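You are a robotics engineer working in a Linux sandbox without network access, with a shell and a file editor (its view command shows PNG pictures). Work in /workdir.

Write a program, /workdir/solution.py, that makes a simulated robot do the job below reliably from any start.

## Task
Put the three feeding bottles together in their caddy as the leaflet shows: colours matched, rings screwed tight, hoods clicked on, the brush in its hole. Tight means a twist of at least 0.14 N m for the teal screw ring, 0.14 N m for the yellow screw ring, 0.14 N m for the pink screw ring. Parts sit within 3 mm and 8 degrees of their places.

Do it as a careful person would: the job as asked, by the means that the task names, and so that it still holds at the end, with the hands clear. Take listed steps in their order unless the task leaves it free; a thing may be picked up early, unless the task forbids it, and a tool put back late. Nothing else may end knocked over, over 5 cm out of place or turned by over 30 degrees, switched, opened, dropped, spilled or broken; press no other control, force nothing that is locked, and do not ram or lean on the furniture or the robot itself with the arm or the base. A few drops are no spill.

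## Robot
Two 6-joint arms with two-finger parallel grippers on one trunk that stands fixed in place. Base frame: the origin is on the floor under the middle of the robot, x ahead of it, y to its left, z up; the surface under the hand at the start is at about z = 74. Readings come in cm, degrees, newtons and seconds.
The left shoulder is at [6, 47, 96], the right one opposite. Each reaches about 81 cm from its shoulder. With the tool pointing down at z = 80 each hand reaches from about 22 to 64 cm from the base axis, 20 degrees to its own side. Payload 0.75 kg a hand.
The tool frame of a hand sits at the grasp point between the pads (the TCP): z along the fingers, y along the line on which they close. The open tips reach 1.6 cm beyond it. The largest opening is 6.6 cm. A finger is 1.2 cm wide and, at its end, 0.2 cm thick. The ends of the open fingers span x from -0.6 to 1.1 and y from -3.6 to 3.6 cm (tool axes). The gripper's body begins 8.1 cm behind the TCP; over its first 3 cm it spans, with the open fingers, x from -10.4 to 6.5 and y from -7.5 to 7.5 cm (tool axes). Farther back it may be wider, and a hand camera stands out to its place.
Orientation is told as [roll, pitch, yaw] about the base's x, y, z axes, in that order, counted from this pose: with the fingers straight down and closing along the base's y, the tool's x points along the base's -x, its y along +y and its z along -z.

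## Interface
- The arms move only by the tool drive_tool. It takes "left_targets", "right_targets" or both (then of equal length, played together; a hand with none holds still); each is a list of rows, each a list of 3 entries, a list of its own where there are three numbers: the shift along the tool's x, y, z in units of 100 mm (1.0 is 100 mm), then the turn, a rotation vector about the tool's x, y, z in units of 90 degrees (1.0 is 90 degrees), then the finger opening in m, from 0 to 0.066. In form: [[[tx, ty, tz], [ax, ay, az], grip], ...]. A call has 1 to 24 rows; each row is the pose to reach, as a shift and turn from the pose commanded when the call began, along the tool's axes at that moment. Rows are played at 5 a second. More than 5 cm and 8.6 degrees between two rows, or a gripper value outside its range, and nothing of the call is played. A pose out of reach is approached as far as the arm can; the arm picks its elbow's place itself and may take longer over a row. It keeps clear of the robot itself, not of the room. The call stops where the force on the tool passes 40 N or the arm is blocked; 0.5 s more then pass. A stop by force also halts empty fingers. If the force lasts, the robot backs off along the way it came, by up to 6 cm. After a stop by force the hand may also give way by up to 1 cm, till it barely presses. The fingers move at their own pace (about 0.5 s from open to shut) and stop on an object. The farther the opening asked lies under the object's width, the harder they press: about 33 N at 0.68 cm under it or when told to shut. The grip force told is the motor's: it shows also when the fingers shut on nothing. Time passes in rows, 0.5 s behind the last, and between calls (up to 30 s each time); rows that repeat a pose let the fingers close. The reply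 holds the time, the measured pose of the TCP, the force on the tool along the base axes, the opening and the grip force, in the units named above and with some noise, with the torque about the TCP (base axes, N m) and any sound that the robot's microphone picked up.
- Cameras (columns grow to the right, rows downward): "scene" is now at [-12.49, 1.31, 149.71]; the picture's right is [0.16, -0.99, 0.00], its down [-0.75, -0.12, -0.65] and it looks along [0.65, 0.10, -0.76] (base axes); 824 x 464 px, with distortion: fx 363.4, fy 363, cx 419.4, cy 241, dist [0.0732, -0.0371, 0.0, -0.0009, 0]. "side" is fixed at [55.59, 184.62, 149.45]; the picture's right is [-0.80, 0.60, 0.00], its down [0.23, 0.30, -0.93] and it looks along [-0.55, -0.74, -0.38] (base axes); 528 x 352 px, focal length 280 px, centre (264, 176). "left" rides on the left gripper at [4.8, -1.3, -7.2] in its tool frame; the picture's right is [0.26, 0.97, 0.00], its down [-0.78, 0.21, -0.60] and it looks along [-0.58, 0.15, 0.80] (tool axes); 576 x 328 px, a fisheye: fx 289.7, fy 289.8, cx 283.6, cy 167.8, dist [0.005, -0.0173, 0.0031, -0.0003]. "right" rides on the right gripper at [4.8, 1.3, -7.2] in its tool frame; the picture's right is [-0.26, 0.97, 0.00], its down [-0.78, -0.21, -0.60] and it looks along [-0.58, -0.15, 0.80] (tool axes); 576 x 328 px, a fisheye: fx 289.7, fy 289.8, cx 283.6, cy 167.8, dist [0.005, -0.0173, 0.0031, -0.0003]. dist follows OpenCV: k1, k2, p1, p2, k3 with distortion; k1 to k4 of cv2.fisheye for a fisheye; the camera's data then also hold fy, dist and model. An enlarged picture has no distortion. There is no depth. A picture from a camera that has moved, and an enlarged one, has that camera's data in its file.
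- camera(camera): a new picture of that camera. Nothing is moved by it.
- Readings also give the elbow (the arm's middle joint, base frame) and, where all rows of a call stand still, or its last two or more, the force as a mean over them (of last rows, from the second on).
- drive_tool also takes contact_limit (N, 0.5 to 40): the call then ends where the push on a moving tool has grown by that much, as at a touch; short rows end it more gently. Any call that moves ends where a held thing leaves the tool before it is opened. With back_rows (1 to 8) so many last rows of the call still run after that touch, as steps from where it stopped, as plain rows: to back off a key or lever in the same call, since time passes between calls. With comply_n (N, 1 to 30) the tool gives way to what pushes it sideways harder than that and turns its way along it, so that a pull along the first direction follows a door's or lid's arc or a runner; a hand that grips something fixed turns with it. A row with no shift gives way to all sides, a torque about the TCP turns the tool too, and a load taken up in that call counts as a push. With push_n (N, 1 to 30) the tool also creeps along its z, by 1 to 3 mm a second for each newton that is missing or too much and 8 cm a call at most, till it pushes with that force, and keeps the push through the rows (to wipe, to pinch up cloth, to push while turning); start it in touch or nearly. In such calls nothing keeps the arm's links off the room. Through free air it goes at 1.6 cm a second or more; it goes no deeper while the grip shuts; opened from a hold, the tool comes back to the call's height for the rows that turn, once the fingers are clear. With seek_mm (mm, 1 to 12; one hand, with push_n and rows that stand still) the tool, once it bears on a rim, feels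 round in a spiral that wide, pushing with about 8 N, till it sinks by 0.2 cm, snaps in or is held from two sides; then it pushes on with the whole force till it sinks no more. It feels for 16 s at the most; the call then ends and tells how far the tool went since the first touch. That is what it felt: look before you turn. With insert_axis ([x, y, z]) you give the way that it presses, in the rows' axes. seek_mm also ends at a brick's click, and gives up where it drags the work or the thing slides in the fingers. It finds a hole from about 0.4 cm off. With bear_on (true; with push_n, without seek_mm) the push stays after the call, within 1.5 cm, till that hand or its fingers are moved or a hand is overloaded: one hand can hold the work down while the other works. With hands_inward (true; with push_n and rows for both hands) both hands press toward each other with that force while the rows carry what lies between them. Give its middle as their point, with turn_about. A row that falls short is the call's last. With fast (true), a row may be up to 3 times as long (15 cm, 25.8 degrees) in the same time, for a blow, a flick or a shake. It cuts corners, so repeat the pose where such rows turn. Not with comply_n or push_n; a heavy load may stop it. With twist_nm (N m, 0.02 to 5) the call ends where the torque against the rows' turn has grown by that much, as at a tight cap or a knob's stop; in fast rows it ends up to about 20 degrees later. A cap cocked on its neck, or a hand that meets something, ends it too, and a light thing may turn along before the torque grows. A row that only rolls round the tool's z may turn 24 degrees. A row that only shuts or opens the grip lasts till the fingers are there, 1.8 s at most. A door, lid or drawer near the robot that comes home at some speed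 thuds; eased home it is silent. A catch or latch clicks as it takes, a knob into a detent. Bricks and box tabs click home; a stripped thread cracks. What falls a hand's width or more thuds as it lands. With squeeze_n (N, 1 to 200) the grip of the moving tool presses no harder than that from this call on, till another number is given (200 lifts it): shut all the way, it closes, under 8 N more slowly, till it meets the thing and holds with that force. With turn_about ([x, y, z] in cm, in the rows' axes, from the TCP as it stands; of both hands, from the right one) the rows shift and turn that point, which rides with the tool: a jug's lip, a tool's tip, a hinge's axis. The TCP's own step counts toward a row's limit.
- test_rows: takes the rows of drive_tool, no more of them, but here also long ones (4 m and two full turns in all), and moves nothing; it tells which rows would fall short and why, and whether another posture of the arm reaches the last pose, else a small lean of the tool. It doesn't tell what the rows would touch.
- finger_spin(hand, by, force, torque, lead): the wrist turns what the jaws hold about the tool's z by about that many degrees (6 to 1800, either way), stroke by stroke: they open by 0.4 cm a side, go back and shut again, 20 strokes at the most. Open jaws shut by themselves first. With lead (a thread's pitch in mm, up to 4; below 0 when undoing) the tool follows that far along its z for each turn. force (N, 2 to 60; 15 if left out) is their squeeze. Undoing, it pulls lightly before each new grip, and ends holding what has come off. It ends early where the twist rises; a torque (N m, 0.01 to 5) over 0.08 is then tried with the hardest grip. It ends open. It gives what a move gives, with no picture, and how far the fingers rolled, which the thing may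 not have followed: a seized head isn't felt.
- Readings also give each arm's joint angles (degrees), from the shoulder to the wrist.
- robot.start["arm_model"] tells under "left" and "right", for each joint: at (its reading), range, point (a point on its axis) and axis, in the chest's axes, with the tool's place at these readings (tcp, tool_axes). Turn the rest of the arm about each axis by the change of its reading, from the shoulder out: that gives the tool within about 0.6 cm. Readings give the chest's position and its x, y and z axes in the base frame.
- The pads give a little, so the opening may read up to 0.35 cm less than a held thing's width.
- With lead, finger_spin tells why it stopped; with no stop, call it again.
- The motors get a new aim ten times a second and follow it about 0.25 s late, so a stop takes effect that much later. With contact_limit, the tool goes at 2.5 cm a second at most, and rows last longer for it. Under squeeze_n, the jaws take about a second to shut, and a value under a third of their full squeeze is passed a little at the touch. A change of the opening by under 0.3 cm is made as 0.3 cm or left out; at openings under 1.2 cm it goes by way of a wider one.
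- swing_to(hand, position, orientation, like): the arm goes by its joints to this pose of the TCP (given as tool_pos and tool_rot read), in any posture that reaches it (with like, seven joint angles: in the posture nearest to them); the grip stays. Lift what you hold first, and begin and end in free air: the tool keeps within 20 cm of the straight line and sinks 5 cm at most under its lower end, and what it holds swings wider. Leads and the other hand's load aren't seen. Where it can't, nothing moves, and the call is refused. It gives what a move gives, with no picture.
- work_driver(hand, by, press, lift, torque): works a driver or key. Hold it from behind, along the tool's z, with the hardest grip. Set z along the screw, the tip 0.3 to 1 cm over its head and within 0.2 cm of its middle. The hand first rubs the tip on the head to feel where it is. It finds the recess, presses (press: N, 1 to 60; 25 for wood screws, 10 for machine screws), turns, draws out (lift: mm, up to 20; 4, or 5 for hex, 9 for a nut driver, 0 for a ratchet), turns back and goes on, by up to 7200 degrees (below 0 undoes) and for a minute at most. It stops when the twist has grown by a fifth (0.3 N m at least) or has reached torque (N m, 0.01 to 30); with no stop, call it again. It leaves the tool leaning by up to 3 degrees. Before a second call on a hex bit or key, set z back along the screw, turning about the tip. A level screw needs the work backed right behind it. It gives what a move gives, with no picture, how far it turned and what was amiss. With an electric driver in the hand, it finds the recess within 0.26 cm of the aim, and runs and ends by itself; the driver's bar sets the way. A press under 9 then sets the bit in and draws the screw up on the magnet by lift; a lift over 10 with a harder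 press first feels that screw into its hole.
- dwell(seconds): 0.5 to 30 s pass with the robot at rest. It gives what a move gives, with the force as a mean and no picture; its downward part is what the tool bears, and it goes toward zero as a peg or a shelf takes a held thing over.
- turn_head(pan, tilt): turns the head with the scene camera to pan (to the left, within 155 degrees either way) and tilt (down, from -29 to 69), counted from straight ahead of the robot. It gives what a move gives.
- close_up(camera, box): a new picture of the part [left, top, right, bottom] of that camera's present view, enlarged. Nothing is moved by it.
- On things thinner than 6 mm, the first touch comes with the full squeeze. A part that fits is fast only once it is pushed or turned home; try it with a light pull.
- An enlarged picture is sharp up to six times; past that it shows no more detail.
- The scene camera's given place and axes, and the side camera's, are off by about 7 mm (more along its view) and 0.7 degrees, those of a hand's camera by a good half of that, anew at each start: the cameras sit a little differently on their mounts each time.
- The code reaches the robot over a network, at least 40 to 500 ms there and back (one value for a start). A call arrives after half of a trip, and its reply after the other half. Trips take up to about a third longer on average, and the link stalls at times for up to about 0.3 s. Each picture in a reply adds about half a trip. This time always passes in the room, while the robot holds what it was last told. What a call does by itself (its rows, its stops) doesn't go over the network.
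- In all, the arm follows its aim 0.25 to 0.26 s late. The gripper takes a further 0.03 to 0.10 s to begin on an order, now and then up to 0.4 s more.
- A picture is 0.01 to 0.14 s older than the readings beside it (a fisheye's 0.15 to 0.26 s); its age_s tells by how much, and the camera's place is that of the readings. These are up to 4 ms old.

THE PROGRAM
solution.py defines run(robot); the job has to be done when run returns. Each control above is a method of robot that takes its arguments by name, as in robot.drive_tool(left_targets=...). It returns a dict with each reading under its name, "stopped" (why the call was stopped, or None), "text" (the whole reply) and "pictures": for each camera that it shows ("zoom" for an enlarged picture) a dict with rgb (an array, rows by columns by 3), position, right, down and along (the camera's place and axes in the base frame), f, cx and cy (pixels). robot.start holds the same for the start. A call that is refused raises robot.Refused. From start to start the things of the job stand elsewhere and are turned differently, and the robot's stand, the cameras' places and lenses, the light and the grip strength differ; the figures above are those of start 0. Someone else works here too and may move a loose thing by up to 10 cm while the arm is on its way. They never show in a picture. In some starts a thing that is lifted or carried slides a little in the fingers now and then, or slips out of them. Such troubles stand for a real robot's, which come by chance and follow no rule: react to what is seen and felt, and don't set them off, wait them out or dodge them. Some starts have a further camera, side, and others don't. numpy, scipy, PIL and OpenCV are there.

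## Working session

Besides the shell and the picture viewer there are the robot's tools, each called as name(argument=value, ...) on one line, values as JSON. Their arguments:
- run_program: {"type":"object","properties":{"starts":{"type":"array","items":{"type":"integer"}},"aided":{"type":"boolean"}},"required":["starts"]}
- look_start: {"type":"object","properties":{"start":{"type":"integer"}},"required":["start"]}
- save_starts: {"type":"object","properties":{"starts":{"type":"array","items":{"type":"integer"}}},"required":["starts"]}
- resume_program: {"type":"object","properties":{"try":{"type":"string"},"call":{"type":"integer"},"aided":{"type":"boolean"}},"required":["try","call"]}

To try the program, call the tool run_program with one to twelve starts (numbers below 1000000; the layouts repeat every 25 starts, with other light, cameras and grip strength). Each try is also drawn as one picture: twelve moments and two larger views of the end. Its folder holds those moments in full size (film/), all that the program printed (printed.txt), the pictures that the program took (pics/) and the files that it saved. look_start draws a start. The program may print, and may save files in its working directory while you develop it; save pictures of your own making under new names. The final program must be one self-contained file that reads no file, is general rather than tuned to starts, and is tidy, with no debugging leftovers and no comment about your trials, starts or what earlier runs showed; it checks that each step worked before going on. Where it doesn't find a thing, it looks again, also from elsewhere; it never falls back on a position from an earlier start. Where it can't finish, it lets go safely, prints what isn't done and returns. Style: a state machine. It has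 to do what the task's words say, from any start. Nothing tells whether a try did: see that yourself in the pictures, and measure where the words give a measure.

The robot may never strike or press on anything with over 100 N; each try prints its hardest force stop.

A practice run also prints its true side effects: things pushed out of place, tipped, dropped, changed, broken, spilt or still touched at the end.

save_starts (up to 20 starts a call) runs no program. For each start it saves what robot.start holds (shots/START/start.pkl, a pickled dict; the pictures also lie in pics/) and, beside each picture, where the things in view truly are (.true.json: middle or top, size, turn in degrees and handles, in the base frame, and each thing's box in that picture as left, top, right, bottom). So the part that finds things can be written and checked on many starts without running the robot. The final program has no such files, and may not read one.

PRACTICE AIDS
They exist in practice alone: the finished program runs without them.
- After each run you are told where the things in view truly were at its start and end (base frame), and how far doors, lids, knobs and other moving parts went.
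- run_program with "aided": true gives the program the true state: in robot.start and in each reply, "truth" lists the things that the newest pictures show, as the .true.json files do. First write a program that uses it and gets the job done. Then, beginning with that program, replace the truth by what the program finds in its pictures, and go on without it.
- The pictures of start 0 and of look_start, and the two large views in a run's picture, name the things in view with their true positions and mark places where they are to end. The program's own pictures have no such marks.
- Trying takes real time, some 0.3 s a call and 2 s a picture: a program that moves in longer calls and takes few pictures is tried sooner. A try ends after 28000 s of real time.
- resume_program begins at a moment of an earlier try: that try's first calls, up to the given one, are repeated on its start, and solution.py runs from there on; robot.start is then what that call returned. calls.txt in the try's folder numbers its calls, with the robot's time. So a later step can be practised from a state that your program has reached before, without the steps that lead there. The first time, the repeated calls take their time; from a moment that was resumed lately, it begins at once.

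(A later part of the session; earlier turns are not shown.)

```bash
cd /workdir && ls && wc -l src/*.py && cat build.py && cat src/b_arm.py
```

```text
build.py
pics
runs
shots
solution.py
src
start0
tmp
   127 src/a_geom.py
   206 src/b_arm.py
   346 src/c_view.py
   238 src/d_parts.py
   345 src/e_scene.py
   264 src/f_plan.py
   632 src/g_job.py
    23 src/x_base.py
    23 src/x_body.py
    82 src/x_dev.py
    72 src/x_gather.py
    20 src/x_noise.py
     2 src/x_par.py
    24 src/x_screw.py
    13 src/x_teat.py
    39 src/x_wob.py
  2456 total
import sys,glob,re,pickle,base64,zlib
src=''.join(open(f).read() for f in sorted(glob.glob('/workdir/src/[a-w]_*.py')))
args=sys.argv[1:]
if 'final' in args:
    open('/workdir/solution.py','w').write(re.sub(r'\n *note\(.*\)  # dev','',src));sys.exit()
extra=''.join(open(f'/workdir/src/{a}').read() for a in args if a.endswith('.py'));args=[a for a in args if not a.endswith('.py')]
body=src[src.index('    # -- states'):]
states=re.findall(r'    def (\w+)\(self\):',body+extra)
res='None'
if args:
    d=pickle.load(open(glob.glob(f'/workdir/runs/{args[0]}*')[0]+'/log.pkl','rb'))
    s=[s for s in d['snaps'] if s[0]==int(args[1]) and (len(args)<4 or s[2]==args[3])][0]
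    print('resume',s[:3])
    blob=pickle.dumps((s[0],args[2] if len(args)>2 else s[2],s[3],{k:d['start'][k] for k in ('pictures','arm_model')}))
    res=f'__import__("pickle").loads(__import__("base64").b64decode({base64.b64encode(blob)!r}))'
open('/workdir/solution.py','w').write(src+extra+f'\nSTATES={states!r}\nRESUME={res}\n'+open('/workdir/src/x_dev.py').read())


# ---------------------------------------------------------------- the arms

JOINTS = [0, 1, 3, 4, 5, 6]
FULL_OPENING = 6.6
# Calibration of an arm: joint offsets, shift and tilt of its foot, shift and turn of its camera.
CALIBRATION_SPREAD = np.array([1, 1, 1, 2.5, 2.5, 3] + [0.2] * 3 + [0.35] * 2 + [0.35] * 3 + [0.35] * 3)
JOINT_STIFFNESS = np.array([1.4, 4.6, 3.9, 0.95, 0.95, 0.17])  # N m a degree


class Setback(Exception):
    """A step did not work; the state machine decides how to go on."""


class Arm:
    """One arm: its kinematics, its calibration and its moves, all in true poses."""

    def __init__(self, robot, name):
        self.robot, self.name = robot, name
        model = robot.start["arm_model"][name]
        point = np.array(model["point"])
        at = np.array(model["at"])[JOINTS]
        chest = np.round(robot.start["chest position"], 1)
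        self.side = np.sign(point[1, 1])
        self.mirror = np.array([-self.side, 1, 1, -self.side, 1, -self.side])
        self.limits = np.array(model["range"])[JOINTS]
        self.shoulder = point[1] + chest
        self.upper = norm(point[3] - point[1])
        self.fore = norm(point[5] - point[3])
        self.hand = norm(model["tcp"] - point[5])
        out, _, up = (point[3] - point[1]) @ about(2, at[0] * self.mirror[0])
        self.bend = math.degrees(math.atan2(out, up)) - at[1]
        tool = self.forward(at)
        self.mount = inverse(tool) @ picture_pose(robot.start["pictures"][name])
        self.calibration = np.zeros(len(CALIBRATION_SPREAD))
        self.white = np.ones(3)
        self.opening = FULL_OPENING
        self.lead = np.zeros(6)
        self.aim = None
        self.heard = ""
        self.note(robot.start)

    # -- kinematics of the readings

    def links(self, q):
        """Elbow, wrist and tool axes for joint angles."""
        a = np.asarray(q, float) * self.mirror
        waist = about(2, a[..., 0])
        elbow = self.shoulder + self.upper * (waist @ about(1, a[..., 1] + self.bend))[..., 2]
        forearm = waist @ about(1, a[..., 1] + a[..., 2])
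        axes = forearm @ about(2, a[..., 3]) @ about(1, a[..., 4]) @ about(2, a[..., 5])
        return elbow, elbow + self.fore * forearm[..., 2], axes

    def forward(self, q):
        _, wrist, axes = self.links(q)
        return pose(axes, wrist + self.hand * axes[..., 2])

    def backward(self, tool):
        """Joint angles with the elbow up, and the reach that the wrist has to spare."""
        w = tool[..., :3, 3] - self.hand * tool[..., :3, 2] - self.shoulder
        far = norm(w)
        inner = np.arccos(np.clip((self.upper ** 2 + far ** 2 - self.fore ** 2)
                                  / (2 * self.upper * far), -1, 1))
        outer = np.arccos(np.clip((far ** 2 - self.upper ** 2 - self.fore ** 2)
                                  / (2 * self.upper * self.fore), -1, 1))
        waist = np.degrees(np.arctan2(w[..., 1], w[..., 0]))
        lean = np.degrees(np.arctan2(norm(w[..., :2]), w[..., 2]) - inner) - self.bend
        elbow = np.degrees(outer) + self.bend
        m = np.swapaxes(about(2, waist) @ about(1, lean + elbow), -1, -2) @ tool[..., :3, :3]
        wrist = np.degrees([np.arctan2(m[..., 1, 2], m[..., 0, 2]),
                            np.arccos(np.clip(m[..., 2, 2], -1, 1)),
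                            np.arctan2(m[..., 2, 1], -m[..., 2, 0])])
        return np.stack([waist, lean, elbow, *wrist], -1) * self.mirror, self.upper + self.fore - far

    # -- kinematics of the true poses

    def tool_at(self, q, calibration=None):
        c = self.calibration if calibration is None else calibration
        return self.foot(c) @ self.forward(q + c[:6])

    def foot(self, c):
        tilt = about(0, c[9]) @ about(1, c[10])
        return pose(tilt, self.shoulder + c[6:9] - tilt @ self.shoulder)

    def camera_mount(self, calibration=None):
        c = self.calibration if calibration is None else calibration
        return nudged(self.mount, c[11:])

    def joints_for(self, tool):
        q, spare = self.backward(inverse(self.foot(self.calibration)) @ tool)
        return q - self.calibration[:6], spare

    def ease(self, tool):
        """Reach to spare at a pose; below zero where a joint is near its stop or the wrist is straight."""
        q, spare = self.joints_for(tool)
        room = (np.minimum(q - self.limits[:, 0], self.limits[:, 1] - q) - [5, 1, 24, 50, 5, 6]).min(-1)
        return np.minimum(spare - 0.6, np.minimum(room, q[..., 4] - 12) / 3)

    @property
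    def tool(self):
        return self.tool_at(self.q)

    # -- readings

    def note(self, reply):
        """Take in a reply; the finer position reading sharpens the rounded joint angles."""
        q = np.array(reply[self.name + "_joint angles"], float)[JOINTS]
        places = self.forward(q + np.r_[np.zeros((1, 6)), 0.01 * np.eye(6)])[:, :3, 3]
        slope = (places[1:] - places[0]).T / 0.01
        miss = reply[self.name + "_tool_pos"] - places[0]
        self.q = q + slope.T @ np.linalg.solve(slope @ slope.T + 0.02 * np.eye(3), miss)
        self.gap = reply[self.name + "_finger_gap"]
        self.reply = reply
        self.heard += str(reply.get("heard", ""))

    # -- moves

    def slack(self, q):
        """How far each joint sags behind its aim, and half the width of its friction band."""
        elbow, wrist, axes = self.links(q)
        load = (0.075 * norm((elbow - self.shoulder)[:2]) + 0.125 * norm((wrist - self.shoulder)[:2])
                + 0.7 * norm(axes[:2, 2]))
        return (np.array([0, 0.16 * load - 0.05, 0.55, 0, 0.05, 0]),
                np.array([0.15, 0.105 * load, 0.38, 0.15, 0.15, 0.18]))

    def wind_up(self, q, press):
        """How far the aims must lie beyond the joints for the tool to press straight down with a force."""
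        heights = self.forward(q + np.r_[np.zeros((1, 6)), 0.01 * np.eye(6)])[:, 2, 3] / 100
        return -press * (heights[1:] - heights[0]) / math.radians(0.01) / JOINT_STIFFNESS

    def send(self, aims, opening=None, **options):
        """Drive through joint aims; gives the reason if the robot stopped on the way."""
        self.opening = self.opening if opening is None else opening
        for first in range(0, len(aims), 24):
            chunk = np.asarray(aims[first:first + 24])
            steps = inverse(self.forward(self.aim)) @ self.forward(chunk)
            rows = [[(s[:3, 3] / 10).tolist(), (turn_of(s[:3, :3]) / 90).tolist(), self.opening / 100]
                    for s in steps]
            reply = self.robot.drive_tool(**{self.name + "_targets": rows}, **options)
            self.note(reply)
            self.aim = chunk[-1]
            stopped = reply["stopped"] or ("out of reach" in reply["text"] and "out of reach")
            if stopped:
                self.aim, self.lead = self.q, np.zeros(6)
                with contextlib.suppress(self.robot.Refused):
                    self.swing(self.tool)
                return stopped
        return None

    def follow(self, path, opening=None, press=0.0, **options):
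        """Drive along joint angles, leading each joint by its sag and friction, and pressing down by so many N."""
        aims, last = [], self.q
        for q, force in zip(path, np.broadcast_to(press, len(path))):
            sag, band = self.slack(q)
            moving = abs(q - last) > 0.03
            self.lead = np.where(moving, np.sign(q - last), self.lead)
            last = np.where(moving, q, last)
            aims.append(q - sag + self.lead * band + self.wind_up(q, force))
        return self.send(aims, opening, **options)

    def joint_path(self, start, goal, pace=1.0):
        """Joint angles from start to goal, spaced as rows, with a gentle start and end."""
        tools = self.forward(np.linspace(start, goal, 9))
        length, spin = np.max([gap_between(a, b) for a, b in zip(tools, tools[1:])], 0) * 8
        count = int(max(length / 3.0, spin / 5.5) / pace) + 1
        shares = np.r_[0.4, np.arange(1, count + 1) - 0.1, count + 0.45, count + 0.7] / (count + 0.7)
        return start + shares[:, None] * (goal - start)

    def line(self, goal, pace=1.0, start=None):
        """Joint angles along a straight line of the tool, pace cm a row."""
        start = self.tool if start is None else start
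        length, spin = gap_between(start, goal)
        count = int(max(length / pace, spin / min(4 * pace, 5))) + 1
        return self.joints_for(between(start, goal, np.arange(1, count + 1) / count))[0]

    def settle(self, goal, within=0.07, tries=6, height=0.15):
        """Correct until the tool stands at the goal; gives the distance that remains sideways."""
        for attempt in range(tries + 1):
            tool = self.tool
            miss = goal[:3, 3] - tool[:3, 3]
            skew = gap_between(tool, goal)[1]
            if attempt == tries or (norm(miss[:2]) < within and abs(miss[2]) < height and skew < 1.0):
                return norm(miss[:2])
            want = self.joints_for(goal if skew > 0.7 else pose(tool[:3, :3], goal[:3, 3]))[0]
            sag, band = self.slack(want)
            way, lead = np.sign(want - self.q), self.aim + sag - self.q
            moving = abs(want - self.q) > np.array([0.025, 0.05, 0.05, 0.1, 0.1, 0.1])
            self.lead = np.where(moving, way, self.lead)
            aim = want - sag + way * np.clip(way * lead, 0.9 * band, 2.0 * band + 0.3)
            self.send([np.where(moving, aim, self.aim)])

    def swing(self, goal):
        """Go to a pose by the robot's own joint move, which also tells the aim afresh."""
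        q = self.joints_for(goal)[0]
        aim = q - self.slack(q)[0]
        tool = self.forward(aim)
        angles = Rotation.from_matrix(tool[:3, :3] @ TOOL_DOWN).as_euler("xyz", degrees=True)
        self.note(self.robot.swing_to(hand=self.name, position=tool[:3, 3].tolist(),
                                      orientation=angles.tolist(), like=np.insert(aim, 2, 0).tolist()))
        self.aim, self.lead = aim, np.zeros(6)

    def grip(self, opening, **options):
        """Set the fingers and wait for them."""
        self.send([self.aim] * 4, opening, **options)
        return self.gap
```

```bash
cd /workdir && sed -n 1,420p src/g_job.py
```

```text
# ---------------------------------------------------------------- the job

WORK_TOP = 74.0
CADDY_TOP = WORK_TOP - MAT_LOW[2]
# For each kind of part: the height of its seat over the caddy's top; how far over the seat it is clear of
# everything, first meets its guide, is aimed at last and may be left; the squeeze that it is held with.
Fitting = collections.namedtuple("Fitting", "height rise entry aim play squeeze")
FITTINGS = {"bottle": Fitting(-2.3, 4.5, 2.3, -0.2, 0.7, 25), "vent": Fitting(2.3, 7.5, 0.9, 0.0, 0.6, 14),
            "teat": Fitting(8.8, 3.3, 1.1, 0.0, 0.6, 200), "ring": Fitting(7.95, 6.0, 1.2, -0.3, 0.4, 20),
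            "hood": Fitting(9.45, 5.0, 0.8, -0.3, 0.35, 200), "brush": Fitting(-2.3, 4.5, 2.3, -0.2, 0.7, 200)}
# Offsets (along the camera's view, across it) at which a part that does not go in is tried again.
PECKS = [(0.05, 0), (0.15, 0.12), (0.15, -0.12), (-0.08, 0.12), (-0.08, -0.12), (0.05, 0), (0.3, 0), (0.05, 0.28),
         (0.05, -0.28), (-0.24, 0)]
TEAT_PINCH = 0.24
THREAD_PITCH, THREAD_TURNS = 0.3, 2
TIGHT, TWIST_MARGIN = 0.14, 0.03  # N m
MOST_SETBACKS, MOST_SURVEYS = 30, 8


def in_short_order(arm, tools):
    """Numbers of the tool poses, each time going on to the nearest."""
    q, at, left, order = arm.joints_for(tools)[0], arm.q, list(range(len(tools))), []
    while left:
        order.append(left.pop(int(np.argmin(norm(q[left] - at)))))
        at = q[order[-1]]
    return order


def levelled(caddy):
    """A measured pose of the caddy, stood level on the mat."""
    return pose(about(2, math.degrees(math.atan2(caddy[1, 0], caddy[0, 0]))), [*caddy[:2, 3], CADDY_TOP])


class Job:
    """The state machine. Each state is a method that gives the next state; a setback leads to recover."""

    def __init__(self, robot):
        self.robot = robot
        self.arms = [Arm(robot, name) for name in HANDS]
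        self.scene = Scene(pose(position=[53, 0, CADDY_TOP]))
        self.planner = Planner(self.scene, self.arms)
        self.sightings = []
        self.colours = None
        self.stage = "bottle"
        self.surveys = self.setbacks = self.idle = 0
        self.shunned = collections.defaultdict(list)
        self.part = self.arm = self.hold = self.origin = self.place = self.hole = None
        self.held = None
        self.setting_aside = self.reviewed = False
        self.views = []

    # -- moving

    def travel(self, arm, goal):
        for other in self.arms:
            if other is not arm:
                self.park(other)
        self.go(arm, goal)

    def bulk(self, arm):
        """Balls that fill a hand and what it holds, and the parts that these stand for."""
        balls = hand_balls(arm, max(arm.gap, arm.opening))
        if arm is not self.arm or self.held is None:
            return balls, []
        load = apply(self.held, SKINS[self.part.kind][::3])
        return np.vstack([balls, np.c_[load, np.full(len(load), 0.3)]]), [self.part]

    def go(self, arm, goal):
        path, at = [], arm.q
        for corner in self.planner.route(arm, goal, *self.bulk(arm)):
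            path += list(arm.joint_path(at, corner))
            at = corner
        self.drive(arm, path)

    def drive(self, arm, path, **options):
        stopped = arm.follow(path, **options)
        if stopped:
            if "left the tool" in stopped:
                self.drop()
            raise Setback(f"the {arm.name} arm was stopped: {stopped}")

    def park(self, arm):
        rest = pose(pointing(0, 0), [28, 47 * arm.side, 112])
        if arm.aim is None:
            arm.swing(rest)
        elif gap_between(arm.tool, rest)[0] > 5:
            self.go(arm, rest)

    def slide(self, goal, pace=1.0):
        """Move the working hand along a straight line."""
        self.drive(self.arm, self.arm.line(goal, pace))

    def drop(self):
        """The hand no longer holds the part; it was last known where the hand now is."""
        if self.held is not None:
            self.part.pose, self.held, self.setting_aside = self.arm.tool @ self.held, None, False

    def let_go(self):
        """Open the working hand and draw it back along its fingers, or else upward."""
        arm = self.arm
        self.drop()
        arm.grip(self.planner.widest(arm, arm.tool, self.part, min(max(self.hold.opening, arm.gap + 1), FULL_OPENING)),
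                 squeeze_n=200)
        goals = [backed(arm.tool, STANDOFF), shifted(backed(arm.tool, 3), 4 * UP), shifted(arm.tool, 4 * UP)]
        for goal in goals:
            if arm.ease(goal) > -0.3:
                return self.slide(goal)

    def line_up(self, goal, way):
        """Come to a pose from a way off, and again if the hand lands beside it; gives the offset aimed at."""
        arm, offset = self.arm, np.zeros(3)
        for _ in range(3):
            start = shifted(goal, offset + way)
            self.drive(arm, [*arm.line(start), *arm.line(shifted(goal, offset), 0.4, start)])
            miss = np.cross(unit(way), np.cross((goal - arm.tool)[:3, 3], unit(way)))
            note("line up", miss, (goal - arm.tool)[:3, 3] @ unit(way), gap_between(goal, arm.tool)[1])  # dev
            if norm(miss) < 0.08:
                break
            offset += 0.8 * miss
        return offset

    def peck(self, tool, fitting):
        """Lower the held part on to its guide and, if it enters, home; false where it is held up."""
        arm, height = self.arm, fitting.entry + 0.4
        aimed = shifted(tool, self.line_up(shifted(tool, height * UP), 1.8 * UP))
        for goal, play in [(fitting.entry - 0.8, 0.4)] * (fitting.entry > 1) + [(fitting.aim, fitting.play)]:
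            self.drive(arm, arm.line(shifted(aimed, goal * UP), 0.3, shifted(aimed, height * UP)))
            height, lag = goal, arm.tool[2, 3] - tool[2, 3] - max(goal, 0)
            note(f"peck {goal:.1f} miss 0 lag {lag:.2f}", arm.tool[:3, 3] - tool[:3, 3], arm.reply[arm.name + "_contact_force"])  # dev
            if lag > play:
                return False
        return True

    def push(self, most):
        """Press straight down, harder and harder, till something snaps home."""
        arm, q = self.arm, self.arm.q
        for force in np.arange(6, most + 1, 4):
            self.drive(arm, [q] * 2, press=force)
            note("push", force, arm.tool[:3, 3] - arm.tool_at(q)[:3, 3], arm.reply[arm.name + "_contact_force"], arm.heard)  # dev
            if "snap" in arm.heard:
                break
        self.drive(arm, [q] * 7, press=np.linspace(force, 0, 7))
        return "snap" in arm.heard

    def stroke(self, tools, force, limit=None):
        """Grip the ring, turn it while pressing its bottle into the caddy, and go back.

        Gives how far it went and the twist at the end; that is infinite where it has grown by the limit."""
        arm, path = self.arm, self.arm.joints_for(tools)[0]
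        arm.settle(tools[0], 0.1, 3)
        if abs(arm.grip(0, squeeze_n=200) - self.hold.width) > 0.5:
            raise Setback(f"the fingers missed the {self.part}")
        self.drive(arm, [path[0]] * 4, press=np.linspace(force / 4, force, 4))
        stopped = arm.follow(path[1:], press=force, **({"twist_nm": limit} if limit else {}))
        steps, twist = int(np.argmin(norm(path - arm.q))), arm.reply[arm.name + "_torque"][2]
        note("stroke", force, "turned", self.part.turned, "T", twist, "from", 0, "steps", steps, stopped, "F", arm.reply[arm.name + "_contact_force"], "off", arm.tool[:3, 3] - tools[steps][:3, 3], arm.heard)  # dev
        if not stopped:
            self.drive(arm, [path[-1]] * 3, press=np.linspace(0.7 * force, 1, 3))
        elif "twist" not in stopped and "torque" not in stopped:
            raise Setback(f"the {arm.name} arm was stopped: {stopped}")
        arm.grip(self.hold.opening)
        self.drive(arm, path[steps::-1])
        return steps * STROKE_STEP, np.inf if stopped else twist

    # -- looking

    def look(self, arm, points, margin=6):
        arm.note(self.robot.dwell(seconds=0.5))
        return photograph(arm, points, margin)

    def sight(self, arm, margin=12):
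        """Look at the caddy and calibrate on it; false if it was not found."""
        view = self.look(arm, apply(self.scene.caddy, CADDY_CORNERS), margin)
        found = sight_caddy(view, CADDY_TOP)
        if found is None:
            return False
        camera, info, self.colours = found
        if not any(other.arm is arm for other, _, _ in self.sightings):
            arm.white = white_of(view, camera)
        caddy = self.scene.caddy if self.sightings else view.camera @ inverse(camera)
        self.sightings.append((view, camera, info))
        self.scene.anchor(calibrate(self.arms, self.sightings, levelled(caddy))[0])
        return True

    def learn(self, arm, count=13):
        """Calibrate an arm on the caddy, from postures that differ as much as they can."""
        tools = self.planner.viewpoints(arm, self.scene.spot(-1, -2, 0), (28, 33, 40), hand_balls(arm, arm.gap),
                                        (-135, -90, -45, 0, 45, 90, 135, 180))[0]
        tools = tools[angle(tools[:, :3, 2], -UP) < 55]
        q = arm.joints_for(tools)[0] / [15, 12, 25, 35, 25, 90]
        chosen = [int(np.argmin(norm(q - q.mean(0))))]
        while len(chosen) < count:
            chosen.append(int(np.argmax(norm(q[:, None] - q[chosen]).min(1))))
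        for k in in_short_order(arm, tools[chosen]):
            self.travel(arm, tools[chosen[k]])
            self.sight(arm)

    def side_view(self, tool):
        """A tool pose that shows the part clearly, from another side than the hand at that pose does."""
        arm, part = self.arm, self.part
        tools, eyes = self.planner.viewpoints(arm, part.middle, (19, 25), hand_balls(arm, arm.gap),
                                              (self.hold.roll - 30, self.hold.roll + 30))
        if not len(tools):
            return None
        apart = angle(eyes - part.middle, (tool @ arm.camera_mount())[:3, 3] - part.middle)
        cost = abs(apart - 50) / 10 + norm(arm.joints_for(tools)[0] - arm.joints_for(tool)[0]) / 50
        order = np.argsort(cost)[:25]
        points = ball(part.middle, 1.5)
        cost = [cost[k] + 6 * self.scene.hidden(eyes[k], unit(points - eyes[k]), norm(points - eyes[k]) - 1.5,
                                                [part, "mat"]).mean() for k in order]
        return tools[order[np.argmin(cost)]]

    def follow_part(self):
        """Sharpen the part's pose with one more view; a ring or a hood may turn out to lie the other way up."""
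        part, scene = self.part, self.scene
        self.views.append(self.look(self.arm, ball(part.middle, PAINTED[part.kind].radius + 2.5)))
        masks = [scene.unexplained(view, part.paint, [part]) for view in self.views]
        place, share = refined(part.kind, part.pose, self.views, masks, (1, 1, 0.3, 6, 6, 6))
        if part.kind in ("ring", "hood") and len(self.views) == 1:
            other, rival = refined(part.kind, turned_over(part.kind, part.pose), self.views, masks, (1, 1, 0.3, 6, 6, 6))
            note("other way up", f"{rival:.2f} against {share:.2f}")  # dev
            place = other if rival > share + 0.15 else place
        cover, sight = scene.agreement(part.kind, place, self.views[-1:], masks[-1:], [part])
        note("follow", part, place[:3, 3], place[:3, 2], f"moved {middle_of(part.kind, place) - part.middle} share {share:.2f} cover {cover:.2f} sight {sight:.2f}")  # dev
        if cover < 0.64 and sight > 0.15:
            raise Setback(f"the {part} is not where it was")
        part.pose = place

    def look_in_hand(self):
        """Measure how the part sits between the fingers; gives how far it has moved in them."""
        arm, part = self.arm, self.part
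        part.pose = arm.tool @ self.held
        view = self.look(arm, ball(part.middle, PAINTED[part.kind].radius + 1))
        place, share = self.scene.in_hand(part, view)
        held = inverse(view.tool) @ place
        note("in hand", held[:3, 3], held[:3, 2], f"moved {held[:3, 3] - self.held[:3, 3]} {angle(held[:3, 2], self.held[:3, 2]):.1f} share {share:.2f} gap {arm.gap}")  # dev
        if share < 0.2 or arm.gap < 0.25:
            self.drop()
            raise Setback(f"the {part} is not in the hand")
        if share < 0.4:
            raise Setback(f"the {part} sits askew in the hand")
        line = np.outer([0, 2], BODIES[part.kind].centre)
        moved = norm(apply(held, line) - apply(self.held, line)).max()
        self.held, self.hold = held, copy.copy(self.hold)
        self.hold.tool = inverse(held)
        return moved

    def caddy_view(self, tool, target, shunned):
        """A tool pose much like one that shows much of the caddy round a target, and the edges that it shows."""
        arm, part, scene = self.arm, self.part, self.scene
        edges = apply(scene.caddy, CADDY_EDGES)
        near = norm(edges - target) < 13
        balls, without = self.bulk(arm)
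        tools = self.planner.lookouts(arm, tool, balls, target, without)
        cost = norm(arm.joints_for(tools)[0] - arm.joints_for(tool)[0]) / 150
        cost += np.maximum(tool[2, 3] - tools[:, 2, 3], 0) / 40
        for other in shunned:
            cost += norm(tools[:, :3, 3] - other[:3, 3]) < 6

        def shown(at, points):
            if self.held is not None:
                part.pose = at @ self.held
            return scene.in_sight(arm, at, arm.gap, points)

        order = np.argsort(cost)[:40]
        if not len(order):
            return tool, np.zeros(len(edges), bool)
        best = tools[min(order, key=lambda k: cost[k] - shown(tools[k], edges[near][::3]).mean())]
        return best, near & shown(best, edges)

    def check_caddy(self, tool, target):
        """See where the caddy stands now, with the working arm in nearly the posture that it will work in.

        Where the held part hides the caddy from there, its place at the last review stands."""
        arm, scene, tried = self.arm, self.scene, []
        for _ in range(2):
            lookout, shown = self.caddy_view(tool, target, tried)
            if shown.sum() < 55:
                return None
            tried.append(lookout)
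            self.travel(arm, lookout)
            view = self.look(arm, np.vstack([apply(scene.caddy, CADDY_EDGES[shown]), ball(target, 1)]), 14)
            fit = camera_by_caddy(view, inverse(scene.caddy) @ view.camera, shown, max(0.4 * shown.sum(), 35),
                                  np.array([2, 2, 0.1, 0.2, 0.2, 2]))
            note("caddy?", shown.sum(), fit and (view.camera @ inverse(fit[0]) @ inverse(scene.caddy) @ pose(position=target))[:3, 3] - target)  # dev
            if fit:
                return scene.move_caddy(levelled(view.camera @ inverse(fit[0])))
        if not self.reviewed:
            self.stage = None
            raise Setback("the caddy is not where it was")
        return None

    def in_place(self, part, views, slack=1.0):
        """Whether the views show a part sitting straight at its pose; None where they do not show it."""
        masks = [self.scene.unexplained(view, part.paint, [part]) for view in views]
        place, share = self.scene.tracked(part, part.pose, views, (0.3, 0.3, 0.3, 4, 4, 4))
        cover, sight = self.scene.agreement(part.kind, place, views, masks, [part])
        off = middle_of(part.kind, place) - part.middle
        across = max(norm(np.cross(off, unit(part.middle - view.eye))) for view in views)
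        note("in place?", part, off, f"across {across:.2f} tilt {angle(place[:3, 2], UP):.1f} share {share:.2f} cover {cover:.2f} sight {sight:.2f}")  # dev
        straight = across < 0.38 * slack and angle(place[:3, 2], UP) < 6 * slack
        return None if sight < 0.2 else bool(straight and cover > 0.5 and share > 0.27 / slack ** 2)

    # -- seats

    def seat(self, kind, hole):
        along = BRUSH_HOLE_Y if kind == "brush" else DOTS[hole, 1]
        return self.scene.caddy @ pose(position=[0, along, FITTINGS[kind].height])

    def hole_for(self, part):
        """The hole of a part's colour, or else the nearest one that lacks such a part."""
        if part.paint in COLOURS:
            return self.colours.index(part.paint)
        taken = [other.hole for other in self.scene.parts if other.kind == part.kind and other.seated]
        return min(set(range(3)) - set(taken), key=lambda hole: abs(DOTS[hole, 1] - self.scene.local(part.middle)[1]))

    def uppermost(self, hole):
        return [part for part in self.scene.parts if part.seated and part.hole == hole and part.kind != "brush"][-1:]

    # -- states

    def begin(self):
        for arm in self.arms:
            self.park(arm)
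        return self.find_caddy

    def find_caddy(self):
        """Find the caddy with each hand's camera, and calibrate that arm on it."""
        for arm in self.arms:
            for distance, azimuth, tilt in itertools.product((42, 36, 48), (40, 25, 55), (25, 15)):
                tool = looking_at(arm, self.scene.caddy[:3, 3], distance, -azimuth * arm.side, tilt, 30 * arm.side)
                if arm.ease(tool) > 0:
                    self.travel(arm, tool)
                    if self.sight(arm, 60):
                        break
            else:
                return self.finish
            self.learn(arm)
        return self.survey

    def survey(self):
        """Look over the whole work place, every part of it from two sides."""
        if self.surveys == MOST_SURVEYS:
            return self.finish
        self.surveys += 1
        views = []
        for arm in self.arms[::-1]:
            targets = [self.scene.spot(x, y * arm.side - 2) for x in (-13, 11) for y in (9, 9, 32, 32)]
            tools = np.array([self.planner.overview(arm, target, 44, (-1) ** k * (28 + 17 * self.surveys))
                              for k, target in enumerate(targets)])
            for k in in_short_order(arm, tools):
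                self.travel(arm, tools[k])
                views.append(self.look(arm, ball(targets[k], 21)))
        self.scene.boxes.pop("unseen", None)
        self.scene.find_leaflet(views)
        self.scene.observe(views)
        lost = any(part.pose is None for part in self.scene.parts)
        note("lost", [str(part) for part in self.scene.parts if part.pose is None])  # dev
        return self.survey if lost and self.surveys == 1 else self.choose

    def choose(self):
        """Take the next part in the leaflet's order, and plan its first move."""
        scene, planner = self.scene, self.planner
        todo = [part for part in scene.parts if not part.done]
        stage = todo[0].kind if todo else None
        if stage != self.stage:
            self.stage = stage
            return self.review
        if not todo or self.setbacks > MOST_SETBACKS:
            return self.finish
        due = [part for part in todo if part.kind == stage and part.pose is not None]
        for part in due:
            if part.seated:
                self.part = part
                return self.screw if stage == "ring" else self.press
        if stage == "bottle":
            seats = [self.seat("bottle", hole) for hole in range(3)]
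            behind = [part for part in todo if part.pose is not None and scene.local(part.middle)[0] > 0]
            walled = [part for part in behind if planner.walled_in(part, seats)]
            due = [part for part in walled if part not in due] + sorted(due, key=lambda part: part not in walled)
        for part in due:
            hole = self.hole_for(part)
            seat = self.seat(part.kind, hole)
            move = planner.first_move(part, seat, FITTINGS[part.kind].rise, self.shunned[part], part.kind != stage)
            if move:
                self.part, (self.arm, self.hold, self.place) = part, move
                self.hole, self.idle = hole if self.place is seat else None, 0
                note("move", part, self.arm.name, self.hold.slant, self.hold.roll, self.hold.width, "hole", self.hole, self.place[:3, 3])  # dev
                return self.inspect
        self.idle += 1
        if due and self.idle == 1:
            self.part = due[0]
            return self.search
        return self.survey if self.idle < 4 else self.finish

    def inspect(self):
        """Look at the part from the side, and then from where the fingers will come."""
        arm, part, planned = self.arm, self.part, self.part.pose
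        self.views = []
        tool = self.planner.grasp(arm, self.hold, part, part.pose)
        aside = self.side_view(backed(tool, STANDOFF))
        if aside is not None:
            self.travel(arm, aside)
            self.follow_part()
            if angle(part.pose[:3, 2], planned[:3, 2]) > 45:
                return self.choose
        tool = self.planner.grasp(arm, self.hold, part, part.pose, near=tool)
        arm.opening = self.planner.widest(arm, tool, part, self.hold.opening)
        self.travel(arm, backed(tool, STANDOFF))
        self.follow_part()
        return self.take

    def take(self):
        """Bring the fingers round the part, shut them and lift.

        They come to a vent's cap too narrow to catch on its flange, and pinch a soft teat only a little."""
        arm, part, hold = self.arm, self.part, self.hold
        self.slide(backed(self.planner.grasp(arm, hold, part, part.pose, near=arm.tool), 3.2))
```

```bash
cd /workdir && sed -n 420,640p src/g_job.py; cat src/x_dev.py; cat src/x_wob.py src/x_par.py
```

```text
        self.slide(backed(self.planner.grasp(arm, hold, part, part.pose, near=arm.tool), 3.2))
        self.follow_part()
        self.shunned[part].append((arm, hold))
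        tool, self.origin = self.planner.grasp(arm, hold, part, part.pose, near=arm.tool), part.pose
        if hold.width == VENT_CAP:
            arm.grip(hold.opening)
        arm.settle(backed(tool, 3.0), 0.12, 2)
        self.slide(tool, 0.6)
        miss = arm.settle(tool, 0.12, 2)
        gap = arm.grip(hold.width - TEAT_PINCH if part.kind == "teat" else 0, squeeze_n=FITTINGS[part.kind].squeeze)
        note(f"gripped {gap} of {hold.width} miss {miss:.2f}", arm.tool[:3, 3] - tool[:3, 3])  # dev
        if not 0.25 < gap < 2 * BODIES[part.kind].width + 0.5:
            raise Setback(f"the fingers missed the {part}")
        held = inverse(arm.tool) @ part.pose
        self.held = pose(aligning(held[:3, 2], held[:3, 2] * [1, 0, 1]) @ held[:3, :3], held[:3, 3] * [1, 0, 1])
        self.slide(shifted(arm.tool, LIFT * UP))
        self.look_in_hand()
        self.shunned[part].pop()
        return self.carry

    def carry(self):
        """Bring the part over its place, and again if it has slid in the fingers meanwhile."""
        arm, part, rise, near = self.arm, self.part, LIFT, None
        if self.hole is not None:
            rise = FITTINGS[part.kind].rise
            near = shifted(self.planner.grasp(arm, self.hold, part, self.place, rise), rise * UP)
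            self.check_caddy(near, np.r_[self.place[:2, 3], CADDY_TOP])
            self.place = self.seat(part.kind, self.hole)
        for _ in range(3):
            near = shifted(self.planner.grasp(arm, self.hold, part, self.place, rise, near), rise * UP)
            self.travel(arm, near)
            if self.look_in_hand() < 0.5:
                break
        return self.set_down if self.hole is None else self.insert

    def set_down(self):
        """Put the part down in the open and let go."""
        self.slide(shifted(self.planner.grasp(self.arm, self.hold, self.part, self.place, 0, self.arm.tool), -0.1 * UP), 0.5)
        self.let_go()
        self.views = []
        self.follow_part()
        return self.choose

    def insert(self):
        """Lower the part into its seat; where it does not enter, lift it, look again and try a little aside."""
        arm, part, fitting = self.arm, self.part, FITTINGS[self.part.kind]
        arm.heard = ""
        for along, across in PECKS:
            tool = self.planner.grasp(arm, self.hold, part, self.place, 0, near=arm.tool)
            ahead = unit((self.place[:3, 3] - (tool @ arm.camera_mount())[:3, 3]) * [1, 1, 0])
            if self.peck(shifted(tool, along * ahead + across * np.cross(UP, ahead)), fitting):
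                part.fast = part.kind == "hood" and self.push(26)
                return self.release
            self.slide(shifted(tool, (fitting.entry + 3) * UP), 0.7)
            self.look_in_hand()
        raise Setback(f"the {part} does not go into its place")

    def release(self):
        """Let go, and check that the part sits where it should."""
        part = self.part
        self.let_go()
        part.pose, self.views = self.place, []
        for aside in (False, True):
            if aside:
                tool = self.side_view(self.arm.tool)
                if tool is None:
                    break
                self.travel(self.arm, tool)
            self.views.append(self.look(self.arm, ball(part.middle, PAINTED[part.kind].radius + 2.5)))
            if self.in_place(part, self.views) or part.fast:
                part.seated, part.hole, part.turned, part.pushes = True, self.hole, 0, 0
                self.reviewed = False
                return self.choose
        raise Setback(f"the {part} does not sit in its place")

    def screw(self):
        """Turn the ring, stroke by stroke, till it has run down and has borne the full twist twice over."""
        ring, whole = self.part, 360 * THREAD_TURNS

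        def seated():
            return shifted(self.seat("ring", ring.hole), -THREAD_PITCH * min(ring.turned, whole) / 360 * UP)

        ring.pose = seated()
        arm, self.hold, tools = self.planner.stroke(ring)
        self.arm, arm.opening, tools = arm, self.hold.opening, inverse(ring.pose) @ tools
        note("screw", arm.name, self.hold.slant, self.hold.roll, len(tools))  # dev
        self.check_caddy(backed(ring.pose @ tools[0], STANDOFF), np.r_[ring.pose[:2, 3], CADDY_TOP])
        self.travel(arm, backed(ring.pose @ tools[0], STANDOFF))
        self.slide(ring.pose @ tools[0])
        loose, twists = [], [0.0, 0.0]
        while ring.turned < whole - 30 or min(twists[-2:]) < 0.7 * TIGHT or np.mean(twists[-2:]) < TIGHT:
            if len(loose + twists) > 26 or len(twists) > 12:
                ring.turned = min(ring.turned, whole)
                raise Setback(f"the {ring} does not come tight")
            reach = ring.pose @ tools[:max(int((whole + 30 - ring.turned) / STROKE_STEP), 6) + 1]
            if ring.turned + STROKE_STEP * len(tools) < whole - 100:
                turned, twist = self.stroke(reach, 11)
                loose.append(twist)
            else:
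                turned, twist = self.stroke(reach, 21 if ring.turned < whole + 130 else 26, TIGHT + TWIST_MARGIN)
                twists.append(min(twist - np.median(loose or [0.08]), 2 * TIGHT))
            ring.turned += max(turned, 15)
            ring.pose = seated()
        self.let_go()
        note("screwed", np.round(twists[2:], 2))  # dev
        if self.in_place(ring, [self.look(arm, ball(ring.middle, 5))], 1.4) is False:
            self.stage = None
            raise Setback(f"the {ring} does not sit straight")
        ring.fast = True
        return self.choose

    def press(self):
        """Click a hood on that has not clicked under the grip: push on its top with the shut fingers."""
        hood = self.part
        self.arm, self.hold = self.planner.best_hold(hood, PUSHING_HOLDS)
        tool = self.planner.grasp(self.arm, self.hold, hood, hood.pose)
        self.arm.heard = ""
        self.arm.grip(0, squeeze_n=200)
        self.travel(self.arm, shifted(tool, LIFT * UP))
        self.slide(shifted(tool, 0.5 * UP))
        self.arm.settle(shifted(tool, 0.4 * UP), 0.15, 3)
        self.slide(shifted(tool, -0.2 * UP), 0.3)
        snapped = self.push(34)
        self.slide(shifted(tool, LIFT * UP))
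        note("pressed", snapped)  # dev
        hood.fast, hood.pushes = snapped, hood.pushes + 1
        if not snapped and hood.pushes > 1:
            hood.seated = False
            raise Setback(f"the {hood} does not click on")
        return self.choose

    def review(self):
        """Look at the caddy from both sides: where it stands, and whether all that was put in still sits."""
        scene, views, caddies = self.scene, [], []
        for arm in sorted(self.arms, key=lambda arm: arm is not self.arm):
            self.travel(arm, self.planner.overview(arm, scene.spot(-1, -2, 5), 33, 0, 1.0))
            views.append(self.look(arm, apply(scene.caddy, np.vstack([CADDY_CORNERS, DOTS + [4, 0, 15]])), 12))
            found = sight_caddy(views[-1], CADDY_TOP)
            if found:
                caddies.append(levelled(views[-1].camera @ inverse(found[0])))
        note("caddy", [(inverse(scene.caddy) @ caddy)[[0, 1, 1], [3, 3, 0]] * [1, 1, 57] for caddy in caddies])  # dev
        self.reviewed = bool(caddies)
        if caddies:
            scene.move_caddy(levelled(np.mean(caddies, 0)))
        for part in [part for hole in range(3) for part in self.uppermost(hole)] + scene.parts[-1:]:
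            if part.seated and self.in_place(part, views, 1.4) is False and not part.fast:
                part.seated, self.part = False, part
                return self.search
        return self.choose

    def recover(self):
        """After a setback: put aside what is still held, else draw the hand back and look round."""
        if self.setbacks > MOST_SETBACKS + 3 or self.colours is None:
            return self.finish
        if self.arm is None:
            return self.survey
        self.arm.note(self.robot.dwell(seconds=1.0))
        if self.held is not None and not self.setting_aside:
            return self.set_aside
        self.let_go()
        return self.search

    def set_aside(self):
        """Put the held part down in the open, to take it afresh."""
        arm, part = self.arm, self.part
        self.setting_aside, part.pose = True, arm.tool @ self.held
        if self.hole is not None and norm((part.pose - self.place)[:2, 3]) < 3:
            self.slide(shifted(arm.tool, max(self.place[2, 3] + FITTINGS[part.kind].rise - part.pose[2, 3], 0) * UP))
        self.place, self.hole = self.planner.resting_place(arm, self.hold, part, self.origin), None
        self.travel(arm, shifted(self.planner.grasp(arm, self.hold, part, self.place), LIFT * UP))
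        return self.set_down

    def search(self):
        """Look round the place where the part was last known, from two sides."""
        scene, part = self.scene, self.part
        if part.seated or part.pose is None:
            return self.review
        spot = np.r_[part.middle[:2], scene.mat + 2]
        arm = min(self.arms, key=lambda arm: norm(spot - arm.shoulder) - 10 * (arm is self.arm))
        scene.boxes["unseen"] = (pose(position=spot), np.array([-13, -13, -3]), np.array([13, 13, 10]))
        views = []
        for swing in (-40, 40):
            self.travel(arm, self.planner.overview(arm, spot, 38, swing))
            views.append(self.look(arm, ball(spot, 18)))
        del scene.boxes["unseen"]
        seen = scene.observe(views, part)
        note("search", part, part in seen, part.pose is not None and part.middle, "lost", [str(part) for part in self.scene.parts if part.pose is None])  # dev
        if part not in seen:
            part.pose = None
        self.stage = None if norm(scene.local(spot)[:1]) < 12 else self.stage
        return self.choose if part in seen else self.survey

    def finish(self):
        """Clear the hands and tell what is not done."""
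        for arm in self.arms:
            with contextlib.suppress(Setback, self.robot.Refused):
                self.park(arm)
        left = [str(part) for part in self.scene.parts if not part.done]
        print("Not done: " + ", ".join(left) if left else "The three bottles and the brush are in the caddy.")

    def run(self):
        state = self.begin
        while state:
            try:
                state = state()
            except (Setback, self.robot.Refused) as setback:
                print(f"Setback: {setback}")
                self.setbacks += 1
                state = self.recover


def run(robot):
    Job(robot).run()


import pickle, time, traceback, base64, zlib, copy
np.set_printoptions(linewidth=200, suppress=True, precision=2)
CAP = globals().get("CAP", 3000)
class Tap:
    def __init__(s, robot, first=0): s._r, s.n, s.start, s.t, s.log, s.truth = robot, first, robot.start, 0, [], {}
    def __getattr__(s, name):
        f = getattr(s._r, name)
        if name == 'Refused': return f
        def call(**kw):
            s.n += 1
            if s.t > CAP: raise KeyboardInterrupt('time cap')
            r = f(**kw)
            s.t = r.get('time', s.t)
            s.log.append((s.n, name, {k: (v if not k.endswith('targets') else len(v)) for k, v in kw.items()}, {k: v for k, v in r.items() if k not in ('pictures',)}))
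            return r
        return call
DEV = dict(views={}, snaps=[], notes=[])
_vi = View.__init__
def _view_init(self, arm, picture):
    _vi(self, arm, picture); self.number = arm.robot.n
    DEV['views'][self.number] = dict(hand=arm.name, q=self.q, gap=self.gap, lens=self.lens, cal=arm.calibration.copy(), white=arm.white.copy())
View.__init__ = _view_init
def note(*a):
    DEV['notes'].append(f"[{TAP.n} {TAP.t:.0f}s] " + ' '.join(str(x) for x in a))
class Pk(pickle.Pickler):
    def persistent_id(s, o):
        if isinstance(o, Tap): return ('robot',)
        if isinstance(o, Shape):
            for k, v in globals().items():
                if v is o: return ('global', k)
        if isinstance(o, Hold):
            for k, v in HOLDS.items():
                if o in v: return ('hold', k, v.index(o))
        if isinstance(o, type) and o.__name__ in ('Job', 'Arm', 'Scene', 'Planner', 'Part', 'View', 'Hold') : return ('global', o.__name__)
        if isinstance(o, np.ndarray) and o.size > 50000: return ('none',)
class Uk(pickle.Unpickler):
    def persistent_load(s, p):
        return {'robot': lambda: TAP, 'global': lambda: globals()[p[1]], 'hold': lambda: HOLDS[p[1]][p[2]], 'none': lambda: None}[p[0]]()
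View.__getstate__ = lambda s: {k: v for k, v in s.__dict__.items() if k in ('arm', 'lens', 'q', 'gap', 'number', 'tool', 'camera', 'eye')}
Arm.__getstate__ = lambda s: {k: (v if k != 'reply' else None) for k, v in s.__dict__.items()}
import io
def snap(job, name):
    b = io.BytesIO(); Pk(b).dump(job); DEV['snaps'].append((TAP.n, TAP.t, name, zlib.compress(b.getvalue())))
def unsnap(b): return Uk(io.BytesIO(zlib.decompress(b))).load()
def dev_save():
    st = dict(TAP.start); st['pictures'] = {h: dict(st['pictures'][h], rgb=np.zeros((328, 576, 0))) for h in HANDS}
    pickle.dump(dict(DEV, start=st, log=TAP.log), open('log.pkl', 'wb'))
    open('notes.txt', 'w').write('\n'.join(DEV['notes']) + '\n')
def _watch(name):
    f = getattr(Job, name)
    def g(self):
        snap(self, name); note('STATE', name, getattr(self, 'part', '') or '')
        try: return f(self)
        except (Setback, TAP.Refused) as e: note('SETBACK', e); raise
    g.__name__ = name
    setattr(Job, name, g)
import inspect
for _n, _f in list(vars(Job).items()):
    if inspect.isfunction(_f) and _f.__code__.co_argcount == 1 and _n not in ('run',) and _f.__code__.co_firstlineno >= Job.begin.__code__.co_firstlineno * 0 and _n in STATES: _watch(_n)
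def run(robot):
    global TAP
    TAP = Tap(robot, RESUME[0] if RESUME else 0); t0 = time.process_time()
    if RESUME:
        TAP.start = dict(robot.start); TAP.start.update(RESUME[3])
        job = unsnap(RESUME[2]); job.begin = getattr(job, RESUME[1])
        for a in job.arms: a.reply = robot.start
        for p in job.scene.parts:
            pass
        job.views = []
    else: job = Job(TAP)
    try: job.run()
    except BaseException: print(traceback.format_exc()[-1500:])
    finally:
        job.__dict__.pop('begin', None); snap(job, 'end'); dev_save(); print(f'calls {TAP.n} time {TAP.t:.0f} cpu {time.process_time() - t0:.0f} views {len(DEV["views"])}')
_send = Arm.send
def _logged(self, aims, opening=None, **o):
    r = _send(self, aims, opening, **o)
    DEV.setdefault('aims', []).append((TAP.n, self.name, np.array(aims[-1]), self.q.copy(), r))
    return r
Arm.send = _logged

def _wobble(self, aimed, tilt, radius, depth, turns=5, step=40):
    arm = self.arm
    lags = []
    for k in range(turns):
        height = arm.tool[2, 3] - aimed[2, 3]
        if height < 0.25: break
        pivot = pose(position=self.place[:3, 3] + height * UP)
        tools = []
        az = np.arange(0, 360 + 2 * step + 1, step)
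        for a, s in zip(az, np.minimum(1, np.minimum(np.arange(1, len(az) + 1), np.arange(len(az))[::-1]) / 2)):
            d = about(2, a + 100 * k)[:, 0]
            tools.append(shifted(pivot @ pose(turn(s * tilt * np.cross(UP, d))) @ inverse(pivot) @ shifted(aimed, height * UP), s * radius * d - depth * UP))
        self.drive(arm, arm.joints_for(np.array(tools))[0])
        lags.append(round(arm.tool[2, 3] - aimed[2, 3], 2))
    return lags

def _truth(self):
    T = self.arm.reply['truth']; s = self.place[:3, 3]; out = ''
    for key in ('bottle', 'tube', 'teat', 'ring'):
        c = [t for t in T if t['name'].split()[-1] == key]
        if c:
            t = min(c, key=lambda t: norm(np.array(t['centre'])[:2] - s[:2])); out += f" {key[:2]}{(np.array(t['centre']) - s)[:2 + (key == 'ring')].round(1).tolist()}t{t['tilt']}"
    return out.replace(', ', ' ')

def experiment(self):
    arm, part, fitting = self.arm, self.part, FITTINGS[self.part.kind]
    for (tilt, radius, depth), offset in TRIALS:
        tool = shifted(self.planner.grasp(arm, self.hold, part, self.place, 0, near=arm.tool), [*offset, 0])
        height = fitting.entry + 0.4
        aimed = shifted(tool, self.line_up(shifted(tool, height * UP), 1.8 * UP))
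        before = _truth(self)
        self.drive(arm, arm.line(shifted(aimed, 0.0 * UP), 0.3, shifted(aimed, height * UP)))
        first = arm.tool[2, 3] - aimed[2, 3]
        lags = _wobble(self, aimed, tilt, radius, depth)
        print((tilt, radius, depth), offset, f'{first:.2f}', [float(x) for x in lags], before if first > .25 else '', '->', _truth(self) if first > .25 else '')
        self.slide(shifted(tool, (fitting.entry + 3) * UP), 0.7)
        self.look_in_hand()
Job.experiment = experiment

TRIALS = [((7, 0, 0.5), o) for o in [(0, 0), (0.25, 0), (0, 0.25), (-0.25, 0), (0, -0.25)]] + [((0, 0.45, 0.5), o) for o in [(0.25, 0), (0, 0.25), (-0.25, 0), (0, -0.25)]]
```

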